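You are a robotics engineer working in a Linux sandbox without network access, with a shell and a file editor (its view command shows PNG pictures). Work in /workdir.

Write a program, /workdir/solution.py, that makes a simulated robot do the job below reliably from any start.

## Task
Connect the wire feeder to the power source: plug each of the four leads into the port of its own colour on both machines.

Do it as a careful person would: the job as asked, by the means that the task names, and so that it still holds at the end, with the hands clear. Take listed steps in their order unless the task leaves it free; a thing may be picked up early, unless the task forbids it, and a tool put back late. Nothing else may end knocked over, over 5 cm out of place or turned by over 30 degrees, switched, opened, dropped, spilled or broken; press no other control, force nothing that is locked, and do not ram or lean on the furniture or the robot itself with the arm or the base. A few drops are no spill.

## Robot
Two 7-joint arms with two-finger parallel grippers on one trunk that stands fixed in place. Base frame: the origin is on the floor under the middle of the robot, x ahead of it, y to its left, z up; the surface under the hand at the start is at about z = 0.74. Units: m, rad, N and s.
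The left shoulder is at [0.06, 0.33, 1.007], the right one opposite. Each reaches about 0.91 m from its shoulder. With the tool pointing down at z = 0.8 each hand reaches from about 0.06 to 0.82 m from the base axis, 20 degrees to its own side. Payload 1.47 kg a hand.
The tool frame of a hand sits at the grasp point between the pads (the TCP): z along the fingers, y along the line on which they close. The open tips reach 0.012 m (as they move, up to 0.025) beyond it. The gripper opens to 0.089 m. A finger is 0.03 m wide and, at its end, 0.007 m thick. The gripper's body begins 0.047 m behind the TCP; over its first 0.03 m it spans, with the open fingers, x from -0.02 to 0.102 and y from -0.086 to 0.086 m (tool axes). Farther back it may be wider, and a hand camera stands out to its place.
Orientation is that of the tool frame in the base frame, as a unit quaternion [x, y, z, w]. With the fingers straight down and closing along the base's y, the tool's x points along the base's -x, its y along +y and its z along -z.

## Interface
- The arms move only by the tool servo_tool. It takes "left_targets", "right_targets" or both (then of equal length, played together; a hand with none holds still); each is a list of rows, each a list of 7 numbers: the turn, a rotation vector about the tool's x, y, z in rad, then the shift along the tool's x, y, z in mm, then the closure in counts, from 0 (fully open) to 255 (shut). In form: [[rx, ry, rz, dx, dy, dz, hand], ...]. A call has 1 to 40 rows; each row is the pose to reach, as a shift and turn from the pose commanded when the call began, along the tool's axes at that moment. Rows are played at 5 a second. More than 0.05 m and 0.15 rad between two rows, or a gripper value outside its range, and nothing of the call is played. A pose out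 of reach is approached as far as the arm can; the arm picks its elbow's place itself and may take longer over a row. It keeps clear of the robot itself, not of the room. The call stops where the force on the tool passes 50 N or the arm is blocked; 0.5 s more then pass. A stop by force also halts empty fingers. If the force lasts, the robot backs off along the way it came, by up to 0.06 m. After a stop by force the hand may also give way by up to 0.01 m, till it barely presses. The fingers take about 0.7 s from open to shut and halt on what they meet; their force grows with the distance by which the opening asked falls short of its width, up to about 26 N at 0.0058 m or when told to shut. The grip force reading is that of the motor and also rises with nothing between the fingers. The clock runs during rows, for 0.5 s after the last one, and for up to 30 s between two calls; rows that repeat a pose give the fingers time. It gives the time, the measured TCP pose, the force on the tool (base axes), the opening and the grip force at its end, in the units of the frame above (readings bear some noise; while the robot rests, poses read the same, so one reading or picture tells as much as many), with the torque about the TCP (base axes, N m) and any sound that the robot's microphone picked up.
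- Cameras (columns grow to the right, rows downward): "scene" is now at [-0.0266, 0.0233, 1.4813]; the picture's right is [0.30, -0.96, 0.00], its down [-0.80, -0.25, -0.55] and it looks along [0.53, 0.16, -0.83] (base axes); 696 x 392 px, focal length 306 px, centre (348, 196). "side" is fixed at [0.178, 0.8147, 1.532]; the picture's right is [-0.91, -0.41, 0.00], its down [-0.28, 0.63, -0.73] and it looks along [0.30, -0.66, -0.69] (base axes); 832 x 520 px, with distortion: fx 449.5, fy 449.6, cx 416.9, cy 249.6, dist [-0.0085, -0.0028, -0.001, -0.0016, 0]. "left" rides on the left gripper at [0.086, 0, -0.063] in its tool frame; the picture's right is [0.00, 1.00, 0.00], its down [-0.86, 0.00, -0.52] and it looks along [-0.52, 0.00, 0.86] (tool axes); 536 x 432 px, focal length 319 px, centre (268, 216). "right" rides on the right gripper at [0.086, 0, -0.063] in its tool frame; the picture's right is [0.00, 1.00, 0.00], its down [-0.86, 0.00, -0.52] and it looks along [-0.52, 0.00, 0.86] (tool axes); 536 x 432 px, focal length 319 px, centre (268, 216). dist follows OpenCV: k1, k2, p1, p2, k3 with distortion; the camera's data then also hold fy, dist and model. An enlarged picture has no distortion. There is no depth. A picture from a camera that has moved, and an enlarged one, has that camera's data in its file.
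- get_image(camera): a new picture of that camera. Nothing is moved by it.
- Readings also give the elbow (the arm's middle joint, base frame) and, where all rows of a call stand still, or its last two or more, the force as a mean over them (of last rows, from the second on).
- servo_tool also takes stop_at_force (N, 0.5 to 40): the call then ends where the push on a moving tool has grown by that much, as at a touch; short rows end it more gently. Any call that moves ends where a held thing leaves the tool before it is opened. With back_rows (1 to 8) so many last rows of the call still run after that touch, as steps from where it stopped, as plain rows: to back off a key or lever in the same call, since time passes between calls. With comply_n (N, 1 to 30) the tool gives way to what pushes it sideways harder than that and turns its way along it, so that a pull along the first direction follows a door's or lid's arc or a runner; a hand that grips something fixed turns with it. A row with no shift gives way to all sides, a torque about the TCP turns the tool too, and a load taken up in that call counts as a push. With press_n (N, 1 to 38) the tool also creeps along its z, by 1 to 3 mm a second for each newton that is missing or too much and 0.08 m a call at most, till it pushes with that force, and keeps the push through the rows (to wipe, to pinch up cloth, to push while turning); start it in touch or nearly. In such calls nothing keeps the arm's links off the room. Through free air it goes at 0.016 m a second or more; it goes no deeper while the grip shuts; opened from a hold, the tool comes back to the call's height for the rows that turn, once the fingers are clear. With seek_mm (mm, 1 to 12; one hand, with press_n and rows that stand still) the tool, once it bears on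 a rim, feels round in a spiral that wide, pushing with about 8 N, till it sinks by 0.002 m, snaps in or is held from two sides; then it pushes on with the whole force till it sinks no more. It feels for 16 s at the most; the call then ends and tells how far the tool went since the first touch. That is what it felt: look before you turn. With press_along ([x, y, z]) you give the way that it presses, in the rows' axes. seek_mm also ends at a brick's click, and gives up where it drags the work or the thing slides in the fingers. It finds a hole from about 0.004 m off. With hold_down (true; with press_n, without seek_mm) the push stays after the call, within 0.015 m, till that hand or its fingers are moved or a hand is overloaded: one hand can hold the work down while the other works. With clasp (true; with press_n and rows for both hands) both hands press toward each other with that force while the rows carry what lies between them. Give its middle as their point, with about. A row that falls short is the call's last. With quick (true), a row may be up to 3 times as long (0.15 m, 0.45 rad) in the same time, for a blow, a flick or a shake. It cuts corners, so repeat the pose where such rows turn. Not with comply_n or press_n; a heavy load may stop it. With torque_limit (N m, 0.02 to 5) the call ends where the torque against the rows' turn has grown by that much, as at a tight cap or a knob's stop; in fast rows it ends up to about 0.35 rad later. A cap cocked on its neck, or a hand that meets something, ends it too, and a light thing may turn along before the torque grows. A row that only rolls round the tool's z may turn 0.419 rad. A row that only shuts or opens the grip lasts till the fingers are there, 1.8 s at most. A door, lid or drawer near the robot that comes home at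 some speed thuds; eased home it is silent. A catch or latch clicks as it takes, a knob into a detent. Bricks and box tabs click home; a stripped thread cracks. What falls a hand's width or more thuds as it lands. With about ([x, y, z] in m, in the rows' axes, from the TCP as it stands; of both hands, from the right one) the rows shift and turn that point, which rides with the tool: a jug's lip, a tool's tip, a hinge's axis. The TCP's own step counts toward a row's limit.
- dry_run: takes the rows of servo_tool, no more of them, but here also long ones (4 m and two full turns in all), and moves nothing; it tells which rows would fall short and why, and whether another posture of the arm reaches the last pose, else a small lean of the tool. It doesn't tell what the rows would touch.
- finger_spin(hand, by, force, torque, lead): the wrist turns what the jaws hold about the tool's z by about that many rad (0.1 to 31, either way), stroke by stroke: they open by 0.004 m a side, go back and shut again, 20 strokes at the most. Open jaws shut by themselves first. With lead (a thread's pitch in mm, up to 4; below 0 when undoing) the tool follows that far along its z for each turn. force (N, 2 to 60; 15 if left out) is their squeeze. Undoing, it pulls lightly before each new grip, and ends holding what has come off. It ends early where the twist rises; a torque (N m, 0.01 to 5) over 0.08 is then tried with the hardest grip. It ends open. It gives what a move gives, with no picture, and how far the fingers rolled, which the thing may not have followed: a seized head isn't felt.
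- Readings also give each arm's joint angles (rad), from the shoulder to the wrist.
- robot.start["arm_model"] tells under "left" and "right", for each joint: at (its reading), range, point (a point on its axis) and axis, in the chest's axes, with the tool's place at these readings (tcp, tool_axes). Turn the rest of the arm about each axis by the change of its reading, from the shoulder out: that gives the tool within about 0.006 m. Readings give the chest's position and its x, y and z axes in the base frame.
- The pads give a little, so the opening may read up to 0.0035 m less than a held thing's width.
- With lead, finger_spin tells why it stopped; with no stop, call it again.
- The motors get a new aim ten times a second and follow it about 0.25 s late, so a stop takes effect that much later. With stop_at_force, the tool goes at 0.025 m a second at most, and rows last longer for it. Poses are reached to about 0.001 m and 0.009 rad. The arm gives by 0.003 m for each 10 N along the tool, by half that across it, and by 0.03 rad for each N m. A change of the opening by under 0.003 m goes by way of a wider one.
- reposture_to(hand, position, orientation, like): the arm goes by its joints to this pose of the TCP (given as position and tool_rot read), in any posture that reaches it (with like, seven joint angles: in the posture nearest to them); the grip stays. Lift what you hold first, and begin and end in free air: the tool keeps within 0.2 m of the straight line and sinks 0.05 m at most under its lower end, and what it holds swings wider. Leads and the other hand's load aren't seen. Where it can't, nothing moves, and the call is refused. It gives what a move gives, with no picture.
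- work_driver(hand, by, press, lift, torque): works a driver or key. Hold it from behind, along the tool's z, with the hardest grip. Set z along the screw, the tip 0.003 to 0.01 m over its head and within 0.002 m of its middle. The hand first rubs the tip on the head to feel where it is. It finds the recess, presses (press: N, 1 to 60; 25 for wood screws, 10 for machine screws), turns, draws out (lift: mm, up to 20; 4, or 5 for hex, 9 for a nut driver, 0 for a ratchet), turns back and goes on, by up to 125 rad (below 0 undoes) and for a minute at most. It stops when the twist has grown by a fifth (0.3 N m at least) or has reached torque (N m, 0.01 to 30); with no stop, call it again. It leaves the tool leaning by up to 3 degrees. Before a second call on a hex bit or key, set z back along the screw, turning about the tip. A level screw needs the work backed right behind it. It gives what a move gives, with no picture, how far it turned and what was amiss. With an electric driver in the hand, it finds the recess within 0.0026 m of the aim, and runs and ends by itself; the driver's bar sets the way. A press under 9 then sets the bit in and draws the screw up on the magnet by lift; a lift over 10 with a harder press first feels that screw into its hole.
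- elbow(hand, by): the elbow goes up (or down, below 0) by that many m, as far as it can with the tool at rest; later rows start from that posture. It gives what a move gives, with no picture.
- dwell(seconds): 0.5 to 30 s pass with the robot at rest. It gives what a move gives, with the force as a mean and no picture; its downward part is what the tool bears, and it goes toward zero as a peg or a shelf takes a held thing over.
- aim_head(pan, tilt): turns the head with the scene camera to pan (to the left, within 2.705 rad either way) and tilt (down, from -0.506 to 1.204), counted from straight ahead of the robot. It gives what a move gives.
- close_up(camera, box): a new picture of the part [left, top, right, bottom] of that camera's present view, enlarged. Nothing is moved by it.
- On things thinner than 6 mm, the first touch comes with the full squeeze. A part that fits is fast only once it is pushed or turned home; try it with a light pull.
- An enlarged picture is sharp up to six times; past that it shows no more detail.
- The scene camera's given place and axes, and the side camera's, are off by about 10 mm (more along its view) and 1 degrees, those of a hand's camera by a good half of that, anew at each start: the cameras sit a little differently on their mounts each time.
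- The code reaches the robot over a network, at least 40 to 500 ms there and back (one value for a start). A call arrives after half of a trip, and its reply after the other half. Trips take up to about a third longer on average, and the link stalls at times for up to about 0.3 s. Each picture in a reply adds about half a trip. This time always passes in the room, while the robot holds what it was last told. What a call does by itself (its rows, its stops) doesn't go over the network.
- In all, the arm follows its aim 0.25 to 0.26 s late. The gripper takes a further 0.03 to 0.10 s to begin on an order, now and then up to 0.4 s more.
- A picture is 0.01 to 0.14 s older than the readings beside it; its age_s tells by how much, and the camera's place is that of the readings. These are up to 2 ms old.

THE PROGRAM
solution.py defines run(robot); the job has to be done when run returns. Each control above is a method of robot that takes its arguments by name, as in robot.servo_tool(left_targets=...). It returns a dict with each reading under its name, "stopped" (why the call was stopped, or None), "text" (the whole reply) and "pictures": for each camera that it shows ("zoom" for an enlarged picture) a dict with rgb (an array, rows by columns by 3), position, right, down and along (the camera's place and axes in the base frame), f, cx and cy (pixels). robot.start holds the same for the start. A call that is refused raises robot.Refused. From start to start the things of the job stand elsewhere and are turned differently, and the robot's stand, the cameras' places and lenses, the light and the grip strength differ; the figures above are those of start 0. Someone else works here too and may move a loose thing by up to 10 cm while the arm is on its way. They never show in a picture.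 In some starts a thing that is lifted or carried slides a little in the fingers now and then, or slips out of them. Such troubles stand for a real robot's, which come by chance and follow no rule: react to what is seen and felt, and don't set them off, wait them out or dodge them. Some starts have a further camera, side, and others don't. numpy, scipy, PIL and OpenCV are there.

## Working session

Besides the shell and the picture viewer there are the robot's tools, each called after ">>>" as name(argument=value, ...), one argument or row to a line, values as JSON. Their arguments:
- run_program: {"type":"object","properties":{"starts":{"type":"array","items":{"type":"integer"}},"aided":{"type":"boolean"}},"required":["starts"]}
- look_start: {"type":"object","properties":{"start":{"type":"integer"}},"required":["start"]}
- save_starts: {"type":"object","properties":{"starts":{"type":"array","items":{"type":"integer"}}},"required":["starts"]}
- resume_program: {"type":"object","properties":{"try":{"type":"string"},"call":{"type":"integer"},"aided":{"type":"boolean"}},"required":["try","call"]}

Start 0 reads:
clock: 0.0
left_position: [0.3097, 0.2401, 1.174]
left_tool_rot: [0.0, 1.0, 0.0, 0.0]
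left_contact_force: [0.3, 0.1, 0.1]
left_torque: [0.01, 0.0, -0.04]
left_grip_width: 0.0887
left_finger_force: 0.1
left_joint angles: [1.346, -0.805, -0.492, 1.967, -0.368, 1.894, -2.274]
left_elbow: [0.0439, 0.51, 1.2422]
right_position: [0.458, -0.0663, 1.1713]
right_tool_rot: [0.0, 1.0, 0.0, 0.0]
right_contact_force: [0.8, 0.3, 0.1]
right_torque: [0.01, 0.03, 0.03]
right_grip_width: 0.0887
right_finger_force: 0.1
right_joint angles: [0.421, 0.068, 0.175, 1.37, -0.012, 1.703, -2.548]
right_elbow: [0.1217, -0.2934, 1.2973]
chest position: [0.0, -0.0, 1.0071]
chest axes: [[1.0, 0.0, 0.0], [0.0, 1.0, 0.0], [0.0, 0.0, 1.0]]
head pan, tilt: [0.3, 0.984]
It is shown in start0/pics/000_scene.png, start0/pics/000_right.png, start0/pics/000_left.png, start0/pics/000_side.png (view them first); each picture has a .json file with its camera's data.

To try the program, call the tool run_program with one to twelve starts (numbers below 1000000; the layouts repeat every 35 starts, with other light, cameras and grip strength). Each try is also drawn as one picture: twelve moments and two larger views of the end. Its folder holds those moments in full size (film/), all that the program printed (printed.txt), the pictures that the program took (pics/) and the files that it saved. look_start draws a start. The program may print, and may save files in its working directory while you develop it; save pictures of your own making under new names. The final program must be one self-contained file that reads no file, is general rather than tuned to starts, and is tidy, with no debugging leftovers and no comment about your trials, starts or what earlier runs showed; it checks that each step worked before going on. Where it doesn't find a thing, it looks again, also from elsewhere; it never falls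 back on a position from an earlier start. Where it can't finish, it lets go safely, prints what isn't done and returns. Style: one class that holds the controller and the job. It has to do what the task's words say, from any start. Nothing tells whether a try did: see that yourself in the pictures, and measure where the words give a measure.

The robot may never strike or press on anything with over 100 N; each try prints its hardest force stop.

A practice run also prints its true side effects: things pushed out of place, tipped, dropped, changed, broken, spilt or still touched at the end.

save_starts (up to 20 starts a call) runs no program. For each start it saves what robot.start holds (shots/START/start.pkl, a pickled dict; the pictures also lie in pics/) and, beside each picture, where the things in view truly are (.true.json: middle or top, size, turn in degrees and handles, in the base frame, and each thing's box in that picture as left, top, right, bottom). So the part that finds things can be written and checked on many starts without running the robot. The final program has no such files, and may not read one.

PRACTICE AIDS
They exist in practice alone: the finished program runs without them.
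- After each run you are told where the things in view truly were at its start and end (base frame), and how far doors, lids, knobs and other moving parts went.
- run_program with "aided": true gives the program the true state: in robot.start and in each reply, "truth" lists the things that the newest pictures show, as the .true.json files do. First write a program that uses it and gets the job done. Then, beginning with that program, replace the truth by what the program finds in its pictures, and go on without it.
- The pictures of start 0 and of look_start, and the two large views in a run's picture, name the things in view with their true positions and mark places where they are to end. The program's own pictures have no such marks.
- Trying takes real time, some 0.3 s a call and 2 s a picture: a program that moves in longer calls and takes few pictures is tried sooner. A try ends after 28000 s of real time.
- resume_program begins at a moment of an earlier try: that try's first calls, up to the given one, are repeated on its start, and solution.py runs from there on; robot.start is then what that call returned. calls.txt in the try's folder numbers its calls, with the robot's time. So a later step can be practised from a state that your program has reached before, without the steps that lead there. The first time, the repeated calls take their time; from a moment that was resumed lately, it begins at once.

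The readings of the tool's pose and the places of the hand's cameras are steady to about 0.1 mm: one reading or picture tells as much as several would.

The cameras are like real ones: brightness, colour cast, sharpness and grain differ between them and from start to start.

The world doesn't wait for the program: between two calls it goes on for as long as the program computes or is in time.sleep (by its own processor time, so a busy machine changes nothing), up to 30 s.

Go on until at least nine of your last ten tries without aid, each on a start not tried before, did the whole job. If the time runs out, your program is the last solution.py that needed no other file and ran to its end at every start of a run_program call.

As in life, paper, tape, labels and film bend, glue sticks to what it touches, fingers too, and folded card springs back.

```bash
cd /workdir; ls -laR . | head -50; cat start0/pics/*.json; nproc; free -g; python3 -c "import cv2, scipy, numpy; print(cv2.__version__, scipy.__version__, numpy.__version__)"
```

```text
.:
total 16
drwxr-xr-x  4 agent agent 4096 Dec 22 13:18 .
drwxr-xr-x 22 root  root  4096 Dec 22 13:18 ..
drwxr-xr-x  2 agent agent 4096 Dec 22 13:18 pics
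drwxr-xr-x  3 agent agent 4096 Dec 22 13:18 start0

./pics:
total 8
drwxr-xr-x 2 agent agent 4096 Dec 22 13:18 .
drwxr-xr-x 4 agent agent 4096 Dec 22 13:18 ..

./start0:
total 12
drwxr-xr-x 3 agent agent 4096 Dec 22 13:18 .
drwxr-xr-x 4 agent agent 4096 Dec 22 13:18 ..
drwxr-xr-x 2 agent agent 4096 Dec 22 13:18 pics

./start0/pics:
total 1572
drwxr-xr-x 2 agent agent   4096 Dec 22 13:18 .
drwxr-xr-x 3 agent agent   4096 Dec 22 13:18 ..
-rw-r--r-- 1 agent agent    193 Jan  1  1970 000_left.json
-rw-r--r-- 1 agent agent 314008 Jan  1  1970 000_left.png
-rw-r--r-- 1 agent agent    196 Jan  1  1970 000_right.json
-rw-r--r-- 1 agent agent 294170 Jan  1  1970 000_right.png
-rw-r--r-- 1 agent agent    198 Jan  1  1970 000_scene.json
-rw-r--r-- 1 agent agent 415840 Jan  1  1970 000_scene.png
-rw-r--r-- 1 agent agent    276 Jan  1  1970 000_side.json
-rw-r--r-- 1 agent agent 556271 Jan  1  1970 000_side.png
{"position": [0.2239, 0.2391, 1.2373], "right": [0.0009, 1.0, 0.0007], "down": [0.856, -0.0012, 0.5171], "along": [0.5171, 0.0002, -0.856], "f": 319.1, "cx": 268.0, "cy": 216.0, "age_s": 0.037}{"position": [0.3715, -0.0664, 1.2342], "right": [0.0009, 1.0, 0.0007], "down": [0.8556, -0.0011, 0.5177], "along": [0.5177, 0.0001, -0.8556], "f": 319.1, "cx": 268.0, "cy": 216.0, "age_s": 0.039}{"position": [-0.0266, 0.0233, 1.4813], "right": [0.2953, -0.9554, 0.0], "down": [-0.7961, -0.246, -0.5529], "along": [0.5282, 0.1632, -0.8333], "f": 306.3, "cx": 348.0, "cy": 196.0, "age_s": 0.042}{"position": [0.178, 0.8147, 1.532], "right": [-0.911, -0.4125, 0.0], "down": [-0.2836, 0.6263, -0.7262], "along": [0.2995, -0.6615, -0.6875], "f": 449.5, "cx": 416.9, "cy": 249.6, "fy": 449.6, "dist": [-0.0085, -0.0028, -0.001, -0.0016, 0], "model": "radial", "age_s": 0.045}2
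               total        used        free      shared  buff/cache   available
Mem:               3           0           3           0           0           3
Swap:              0           0           0
4.12.0 1.16.1 2.3.5
```

View /workdir/start0/pics/000_scene.png

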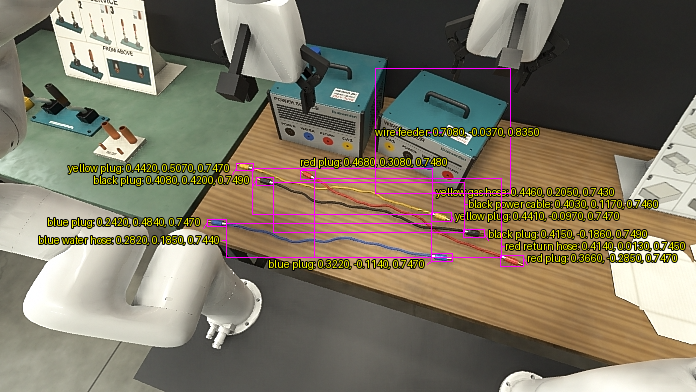

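View /workdir/start0/pics/000_side.png

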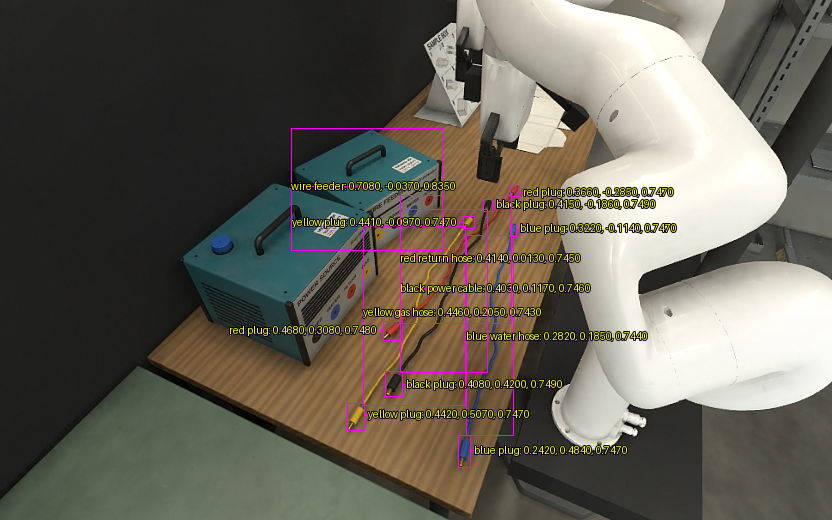

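View /workdir/start0/pics/000_left.png

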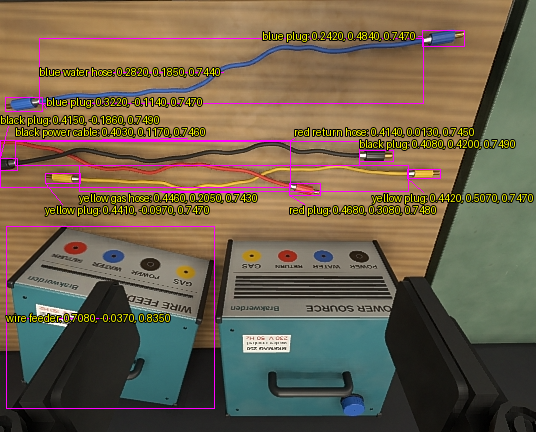

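View /workdir/start0/pics/000_right.png

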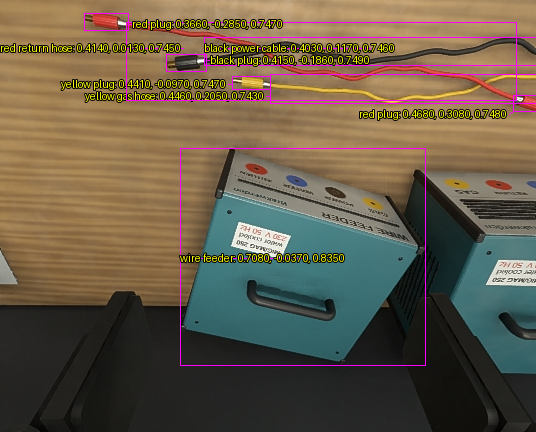

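>>> save_starts(
  starts=[0,1,2,3,4,5,6,7,8,9,10,11,12,13,14,15,16,17,18,19],
)

```text
shots/0: start.pkl, pics/000_scene.true.json, pics/000_right.true.json, pics/000_left.true.json, pics/000_side.true.json
shots/1: start.pkl, pics/000_scene.true.json, pics/000_right.true.json, pics/000_left.true.json, pics/000_side.true.json
shots/2: start.pkl, pics/000_scene.true.json, pics/000_right.true.json, pics/000_left.true.json, pics/000_side.true.json
shots/3: start.pkl, pics/000_scene.true.json, pics/000_right.true.json, pics/000_left.true.json, pics/000_side.true.json
shots/4: start.pkl, pics/000_scene.true.json, pics/000_right.true.json, pics/000_left.true.json, pics/000_side.true.json
shots/5: start.pkl, pics/000_scene.true.json, pics/000_right.true.json, pics/000_left.true.json, pics/000_side.true.json
shots/6: start.pkl, pics/000_scene.true.json, pics/000_right.true.json, pics/000_left.true.json, pics/000_side.true.json
shots/7: start.pkl, pics/000_scene.true.json, pics/000_right.true.json, pics/000_left.true.json, pics/000_side.true.json
shots/8: start.pkl, pics/000_scene.true.json, pics/000_right.true.json, pics/000_left.true.json, pics/000_side.true.json
shots/9: start.pkl, pics/000_scene.true.json, pics/000_right.true.json, pics/000_left.true.json, pics/000_side.true.json
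shots/10: start.pkl, pics/000_scene.true.json, pics/000_right.true.json, pics/000_left.true.json, pics/000_side.true.json
shots/11: start.pkl, pics/000_scene.true.json, pics/000_right.true.json, pics/000_left.true.json, pics/000_side.true.json
shots/12: start.pkl, pics/000_scene.true.json, pics/000_right.true.json, pics/000_left.true.json, pics/000_side.true.json
shots/13: start.pkl, pics/000_scene.true.json, pics/000_right.true.json, pics/000_left.true.json, pics/000_side.true.json
shots/14: start.pkl, pics/000_scene.true.json, pics/000_right.true.json, pics/000_left.true.json, pics/000_side.true.json
shots/15: start.pkl, pics/000_scene.true.json, pics/000_right.true.json, pics/000_left.true.json, pics/000_side.true.json
shots/16: start.pkl, pics/000_scene.true.json, pics/000_right.true.json, pics/000_left.true.json, pics/000_side.true.json
shots/17: start.pkl, pics/000_scene.true.json, pics/000_right.true.json, pics/000_left.true.json, pics/000_side.true.json
shots/18: start.pkl, pics/000_scene.true.json, pics/000_right.true.json, pics/000_left.true.json, pics/000_side.true.json
shots/19: start.pkl, pics/000_scene.true.json, pics/000_right.true.json, pics/000_left.true.json, pics/000_side.true.json
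```

```bash
cd /workdir; ls shots/0 shots/0/pics; cat shots/0/pics/000_scene.true.json; echo; cat shots/0/pics/000_left.true.json; python3 -c "
import pickle
s=pickle.load(open('shots/0/start.pkl','rb'))
for k,v in s.items():
    if k=='pictures':
        for c,p in v.items(): print(c,{a:(b if a!='rgb' else b.shape) for a,b in p.items()})
    else: print(k,repr(v))
"
```

```text
shots/0:
pics
start.pkl

shots/0/pics:
000_left.json
000_left.png
000_left.true.json
000_right.json
000_right.png
000_right.true.json
000_scene.json
000_scene.png
000_scene.true.json
000_side.json
000_side.png
000_side.true.json
{"time_s": 0.0, "things": [{"name": "blue water hose", "centre": [0.282, 0.185, 0.744], "corners": [[0.246, 0.459, 0.747], [0.319, -0.09, 0.747], [0.319, -0.09, 0.747], [0.246, 0.459, 0.747]], "top_z": 0.748, "box": [226, 223, 431, 257]}, {"name": "blue plug", "centre": [0.242, 0.484, 0.747], "size": [0.015, 0.015, 0.054], "yaw": 8.0, "tilt": 90, "foot_top_z": [0.74, 0.755], "box": [207, 219, 226, 226]}, {"name": "blue plug", "centre": [0.322, -0.114, 0.747], "size": [0.015, 0.015, 0.054], "yaw": -172.0, "tilt": 90, "foot_top_z": [0.74, 0.755], "box": [431, 253, 452, 261]}, {"name": "yellow gas hose", "centre": [0.446, 0.205, 0.743], "corners": [[0.441, 0.482, 0.747], [0.444, -0.072, 0.747], [0.444, -0.072, 0.747], [0.441, 0.482, 0.747]], "top_z": 0.747, "box": [252, 168, 432, 214]}, {"name": "yellow plug", "centre": [0.442, 0.507, 0.747], "size": [0.014, 0.014, 0.054], "yaw": 0.0, "tilt": 90, "foot_top_z": [0.74, 0.754], "box": [236, 163, 253, 170]}, {"name": "yellow plug", "centre": [0.441, -0.097, 0.747], "size": [0.014, 0.014, 0.054], "yaw": 173.0, "tilt": 90, "foot_top_z": [0.74, 0.754], "box": [431, 212, 451, 221]}, {"name": "black power cable", "centre": [0.403,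 0.117, 0.746], "corners": [[0.408, 0.395, 0.749], [0.413, -0.161, 0.751], [0.413, -0.161, 0.751], [0.408, 0.395, 0.749]], "top_z": 0.751, "box": [273, 182, 464, 232]}, {"name": "black plug", "centre": [0.408, 0.42, 0.749], "size": [0.018, 0.018, 0.054], "yaw": -1.0, "tilt": 90, "foot_top_z": [0.739, 0.759], "box": [256, 177, 273, 185]}, {"name": "black plug", "centre": [0.415, -0.186, 0.749], "size": [0.018, 0.018, 0.054], "yaw": -173.0, "tilt": 87, "foot_top_z": [0.738, 0.761], "box": [463, 229, 484, 237]}, {"name": "red return hose", "centre": [0.414, 0.013, 0.745], "corners": [[0.37, -0.26, 0.747], [0.37, -0.26, 0.747], [0.461, 0.284, 0.749], [0.461, 0.284, 0.749]], "top_z": 0.75, "box": [314, 178, 501, 257]}, {"name": "red plug", "centre": [0.468, 0.308, 0.748], "size": [0.015, 0.015, 0.054], "yaw": -16.0, "tilt": 87, "foot_top_z": [0.739, 0.757], "box": [300, 170, 315, 179]}, {"name": "red plug", "centre": [0.366, -0.285, 0.747], "size": [0.015, 0.015, 0.054], "yaw": 172.0, "tilt": 90, "foot_top_z": [0.74, 0.755], "box": [500, 255, 523, 266]}, {"name": "wire feeder", "centre": [0.708, -0.037, 0.835], "size": [0.28, 0.26, 0.189], "yaw": -108.0, "tilt": 0, "foot_top_z": [0.74, 0.929], "handles": [[0.708, -0.037, 0.92]], "box": [375, 68, 510, 193]}]}
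{"time_s": 0.0, "things": [{"name": "blue water hose", "centre": [0.282, 0.185, 0.744], "corners": [[0.246, 0.459, 0.747], [0.319, -0.09, 0.747], [0.319, -0.09, 0.747], [0.246, 0.459, 0.747]], "top_z": 0.748, "box": [39, 38, 423, 103]}, {"name": "blue plug", "centre": [0.242, 0.484, 0.747], "size": [0.015, 0.015, 0.054], "yaw": 8.0, "tilt": 90, "foot_top_z": [0.74, 0.755], "box": [422, 30, 464, 46]}, {"name": "blue plug", "centre": [0.322, -0.114, 0.747], "size": [0.015, 0.015, 0.054], "yaw": -172.0, "tilt": 90, "foot_top_z": [0.74, 0.755], "box": [5, 97, 42, 111]}, {"name": "yellow gas hose", "centre": [0.446, 0.205, 0.743], "corners": [[0.441, 0.482, 0.747], [0.444, -0.072, 0.747], [0.444, -0.072, 0.747], [0.441, 0.482, 0.747]], "top_z": 0.747, "box": [79, 165, 408, 191]}, {"name": "yellow plug", "centre": [0.442, 0.507, 0.747], "size": [0.014, 0.014, 0.054], "yaw": 0.0, "tilt": 90, "foot_top_z": [0.74, 0.754], "box": [407, 169, 440, 178]}, {"name": "yellow plug", "centre": [0.441, -0.097, 0.747], "size": [0.014, 0.014, 0.054], "yaw": 173.0, "tilt": 90, "foot_top_z": [0.74, 0.754], "box": [45, 173, 80, 183]}, {"name": "black power cable", "centre": [0.403, 0.117, 0.746], "corners": [[0.408, 0.395, 0.749], [0.413, -0.161, 0.751], [0.413, -0.161, 0.751], [0.408, 0.395, 0.749]], "top_z": 0.751, "box": [15, 141, 359, 165]}, {"name": "black plug", "centre": [0.408, 0.42, 0.749], "size": [0.018, 0.018, 0.054], "yaw": -1.0, "tilt": 90, "foot_top_z": [0.739, 0.759], "box": [359, 150, 393, 161]}, {"name": "black plug", "centre": [0.415, -0.186, 0.749], "size": [0.018, 0.018, 0.054], "yaw": -173.0, "tilt": 87, "foot_top_z": [0.738, 0.761], "box": [0, 158, 17, 170]}, {"name": "red return hose", "centre": [0.414, 0.013, 0.745], "corners": [[0.37, -0.26, 0.747], [0.37, -0.26, 0.747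], [0.461, 0.284, 0.749], [0.461, 0.284, 0.749]], "top_z": 0.75, "box": [0, 140, 290, 187]}, {"name": "red plug", "centre": [0.468, 0.308, 0.748], "size": [0.015, 0.015, 0.054], "yaw": -16.0, "tilt": 87, "foot_top_z": [0.739, 0.757], "box": [289, 183, 320, 195]}, {"name": "red plug", "centre": [0.366, -0.285, 0.747], "size": [0.015, 0.015, 0.054], "yaw": 172.0, "tilt": 90, "foot_top_z": [0.74, 0.755]}, {"name": "wire feeder", "centre": [0.708, -0.037, 0.835], "size": [0.28, 0.26, 0.189], "yaw": -108.0, "tilt": 0, "foot_top_z": [0.74, 0.929], "handles": [[0.708, -0.037, 0.92]], "box": [6, 226, 214, 408]}]}stopped None
text 'clock: 0.0\nleft_position: [0.3097, 0.2401, 1.174]\nleft_tool_rot: [0.0, 1.0, 0.0, 0.0]\nleft_contact_force: [0.3, 0.1, 0.1]\nleft_torque: [0.01, 0.0, -0.04]\nleft_grip_width: 0.0887\nleft_finger_force: 0.1\nleft_joint angles: [1.346, -0.805, -0.492, 1.967, -0.368, 1.894, -2.274]\nleft_elbow: [0.0439, 0.51, 1.2422]\nright_position: [0.458, -0.0663, 1.1713]\nright_tool_rot: [0.0, 1.0, 0.0, 0.0]\nright_contact_force: [0.8, 0.3, 0.1]\nright_torque: [0.01, 0.03, 0.03]\nright_grip_width: 0.0887\nright_finger_force: 0.1\nright_joint angles: [0.421, 0.068, 0.175, 1.37, -0.012, 1.703, -2.548]\nright_elbow: [0.1217, -0.2934, 1.2973]\nchest position: [0.0, -0.0, 1.0071]\nchest axes: [[1.0, 0.0, 0.0], [0.0, 1.0, 0.0], [0.0, 0.0, 1.0]]\nhead pan, tilt: [0.3, 0.984]'
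clock 0.0
left_position [0.3097, 0.2401, 1.174]
left_tool_rot [0.0, 1.0, 0.0, 0.0]
left_contact_force [0.3, 0.1, 0.1]
left_torque [0.01, 0.0, -0.04]
left_grip_width 0.0887
left_finger_force 0.1
left_joint angles [1.346, -0.805, -0.492, 1.967, -0.368, 1.894, -2.274]
left_elbow [0.0439, 0.51, 1.2422]
right_position [0.458, -0.0663, 1.1713]
right_tool_rot [0.0, 1.0, 0.0, 0.0]
right_contact_force [0.8, 0.3, 0.1]
right_torque [0.01, 0.03, 0.03]
right_grip_width 0.0887
right_finger_force 0.1
right_joint angles [0.421, 0.068, 0.175, 1.37, -0.012, 1.703, -2.548]
right_elbow [0.1217, -0.2934, 1.2973]
chest position [0.0, -0.0, 1.0071]
chest axes [[1.0, 0.0, 0.0], [0.0, 1.0, 0.0], [0.0, 0.0, 1.0]]
head pan, tilt [0.3, 0.984]
scene {'position': array([-0.0266,  0.0233,  1.4813]), 'right': array([ 0.2953, -0.9554,  0.    ]), 'down': array([-0.7961, -0.246 , -0.5529]), 'along': array([ 0.5282,  0.1632, -0.8333]), 'f': 306.3, 'cx': 348.0, 'cy': 196.0, 'age_s': 0.042, 'rgb': (392, 696, 3)}
right {'position': array([ 0.3715, -0.0664,  1.2342]), 'right': array([9.e-04, 1.e+00, 7.e-04]), 'down': array([ 0.8556, -0.0011,  0.5177]), 'along': array([ 5.177e-01,  1.000e-04, -8.556e-01]), 'f': 319.1, 'cx': 268.0, 'cy': 216.0, 'age_s': 0.039, 'rgb': (432, 536, 3)}
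left {'position': array([0.2239, 0.2391, 1.2373]), 'right': array([9.e-04, 1.e+00, 7.e-04]), 'down': array([ 0.856 , -0.0012,  0.5171]), 'along': array([ 5.171e-01,  2.000e-04, -8.560e-01]), 'f': 319.1, 'cx': 268.0, 'cy': 216.0, 'age_s': 0.037, 'rgb': (432, 536, 3)}
side {'position': array([0.178 , 0.8147, 1.532 ]), 'right': array([-0.911 , -0.4125,  0.    ]), 'down': array([-0.2836,  0.6263, -0.7262]), 'along': array([ 0.2995, -0.6615, -0.6875]), 'f': 449.5, 'cx': 416.9, 'cy': 249.6, 'fy': 449.6, 'dist': array([-0.0085, -0.0028, -0.001 , -0.0016,  0.    ]), 'model': 'radial', 'age_s': 0.045, 'rgb': (520, 832, 3)}
arm_model {'left': {'at': [1.34635, -0.8046, -0.49306, 1.96734, -0.36757, 1.89438, -2.27347], 'range': [[-3.05433, 3.05433], [-2.02458, 2.05949], [-3.05433, 3.05433], [-0.05236, 3.15905], [-3.05433, 3.05433], [-1.65806, 3.10669], [-3.05433, 3.05433]], 'point': [[0.06, 0.33, 0.0], [0.06, 0.33, 0.0], [0.013, 0.5358, 0.2032], [0.0444, 0.5101, 0.2365], [0.2607, 0.2979, 0.4139], [0.2607, 0.2979, 0.4139], [0.3098, 0.2399, 0.3168]], 'axis': [[0.0, 0.0, -1.0], [0.9749, 0.2226, 0.0], [0.1604, -0.7025, -0.6934], [0.7858, 0.516, -0.341], [-0.6129, 0.7234, -0.3177], [0.763, 0.6464, -0.0003], [0.0005, 0.0, 1.0]], 'slides': [False, False, False, False, False, False, False], 'tcp': [0.3097, 0.2399, 0.167], 'tool_axes': [[-1.0, -0.0001, 0.0005], [-0.0001, 1.0, 0.0], [-0.0005, 0.0, -1.0]]}, 'right': {'at': [0.42062, 0.06842, 0.17541, 1.37043, -0.01204, 1.70379, -2.54766], 'range': [[-3.05433, 3.05433], [-2.02458, 2.05949], [-3.05433, 3.05433], [-0.05236, 3.15905], [-3.05433, 3.05433], [-1.65806, 3.10669], [-3.05433, 3.05433]], 'point': [[0.06, -0.33, 0.0], [0.06, -0.33, 0.0], [0.0783, -0.3218, 0.2923], [0.1216, -0.2924, 0.2888], [0.395, -0.1089, 0.411], [0.395, -0.1089, 0.411],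 [0.458, -0.0664, 0.314]], 'axis': [[0.0, 0.0, 1.0], [-0.4083, 0.9129, 0.0], [0.0625, 0.0279, 0.9977], [-0.5609, 0.8278, 0.0119], [0.8215, 0.5547, 0.1325], [-0.5596, 0.8288, 0.0], [0.0, 0.0, -1.0]], 'slides': [False, False, False, False, False, False, False], 'tcp': [0.458, -0.0664, 0.1642], 'tool_axes': [[-1.0, 0.0, 0.0], [0.0, 1.0, 0.0], [0.0, 0.0, -1.0]]}}
```

>>> save_starts(
  starts=[20,21,22,23,24,25,26,27,28,29,30,31,32,33,34],
)

```text
shots/20: start.pkl, pics/000_scene.true.json, pics/000_right.true.json, pics/000_left.true.json, pics/000_side.true.json
shots/21: start.pkl, pics/000_scene.true.json, pics/000_right.true.json, pics/000_left.true.json, pics/000_side.true.json
shots/22: start.pkl, pics/000_scene.true.json, pics/000_right.true.json, pics/000_left.true.json, pics/000_side.true.json
shots/23: start.pkl, pics/000_scene.true.json, pics/000_right.true.json, pics/000_left.true.json, pics/000_side.true.json
shots/24: start.pkl, pics/000_scene.true.json, pics/000_right.true.json, pics/000_left.true.json, pics/000_side.true.json
shots/25: start.pkl, pics/000_scene.true.json, pics/000_right.true.json, pics/000_left.true.json, pics/000_side.true.json
shots/26: start.pkl, pics/000_scene.true.json, pics/000_right.true.json, pics/000_left.true.json, pics/000_side.true.json
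shots/27: start.pkl, pics/000_scene.true.json, pics/000_right.true.json, pics/000_left.true.json, pics/000_side.true.json
shots/28: start.pkl, pics/000_scene.true.json, pics/000_right.true.json, pics/000_left.true.json, pics/000_side.true.json
shots/29: start.pkl, pics/000_scene.true.json, pics/000_right.true.json, pics/000_left.true.json, pics/000_side.true.json
shots/30: start.pkl, pics/000_scene.true.json, pics/000_right.true.json, pics/000_left.true.json, pics/000_side.true.json
shots/31: start.pkl, pics/000_scene.true.json, pics/000_right.true.json, pics/000_left.true.json, pics/000_side.true.json
shots/32: start.pkl, pics/000_scene.true.json, pics/000_right.true.json, pics/000_left.true.json, pics/000_side.true.json
shots/33: start.pkl, pics/000_scene.true.json, pics/000_right.true.json, pics/000_left.true.json, pics/000_side.true.json
shots/34: start.pkl, pics/000_scene.true.json, pics/000_right.true.json, pics/000_left.true.json, pics/000_side.true.json
```

```bash
cd /workdir; mkdir -p my; cat > my/mont.py <<'E'
import sys, cv2, numpy as np, pickle
cam=sys.argv[1]; out=sys.argv[2]; cols=int(sys.argv[3]); ids=list(map(int,sys.argv[4:]))
ims=[]
for i in ids:
    s=pickle.load(open(f'shots/{i}/start.pkl','rb'))
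    im=s['pictures'][cam]['rgb'][:,:,::-1].copy()
    cv2.putText(im,str(i),(5,25),0,0.9,(0,255,255),2)
    ims.append(im)
H=max(i.shape[0] for i in ims);W=max(i.shape[1] for i in ims)
ims=[cv2.copyMakeBorder(i,0,H-i.shape[0],0,W-i.shape[1],0) for i in ims]
while len(ims)%cols: ims.append(np.zeros_like(ims[0]))
cv2.imwrite(out,np.vstack([np.hstack(ims[i:i+cols]) for i in range(0,len(ims),cols)]))
E
python3 my/mont.py scene my/m1.png 3 0 1 2 3 4 5 6 7 8 9 10 11
```

```text
(no output)
```

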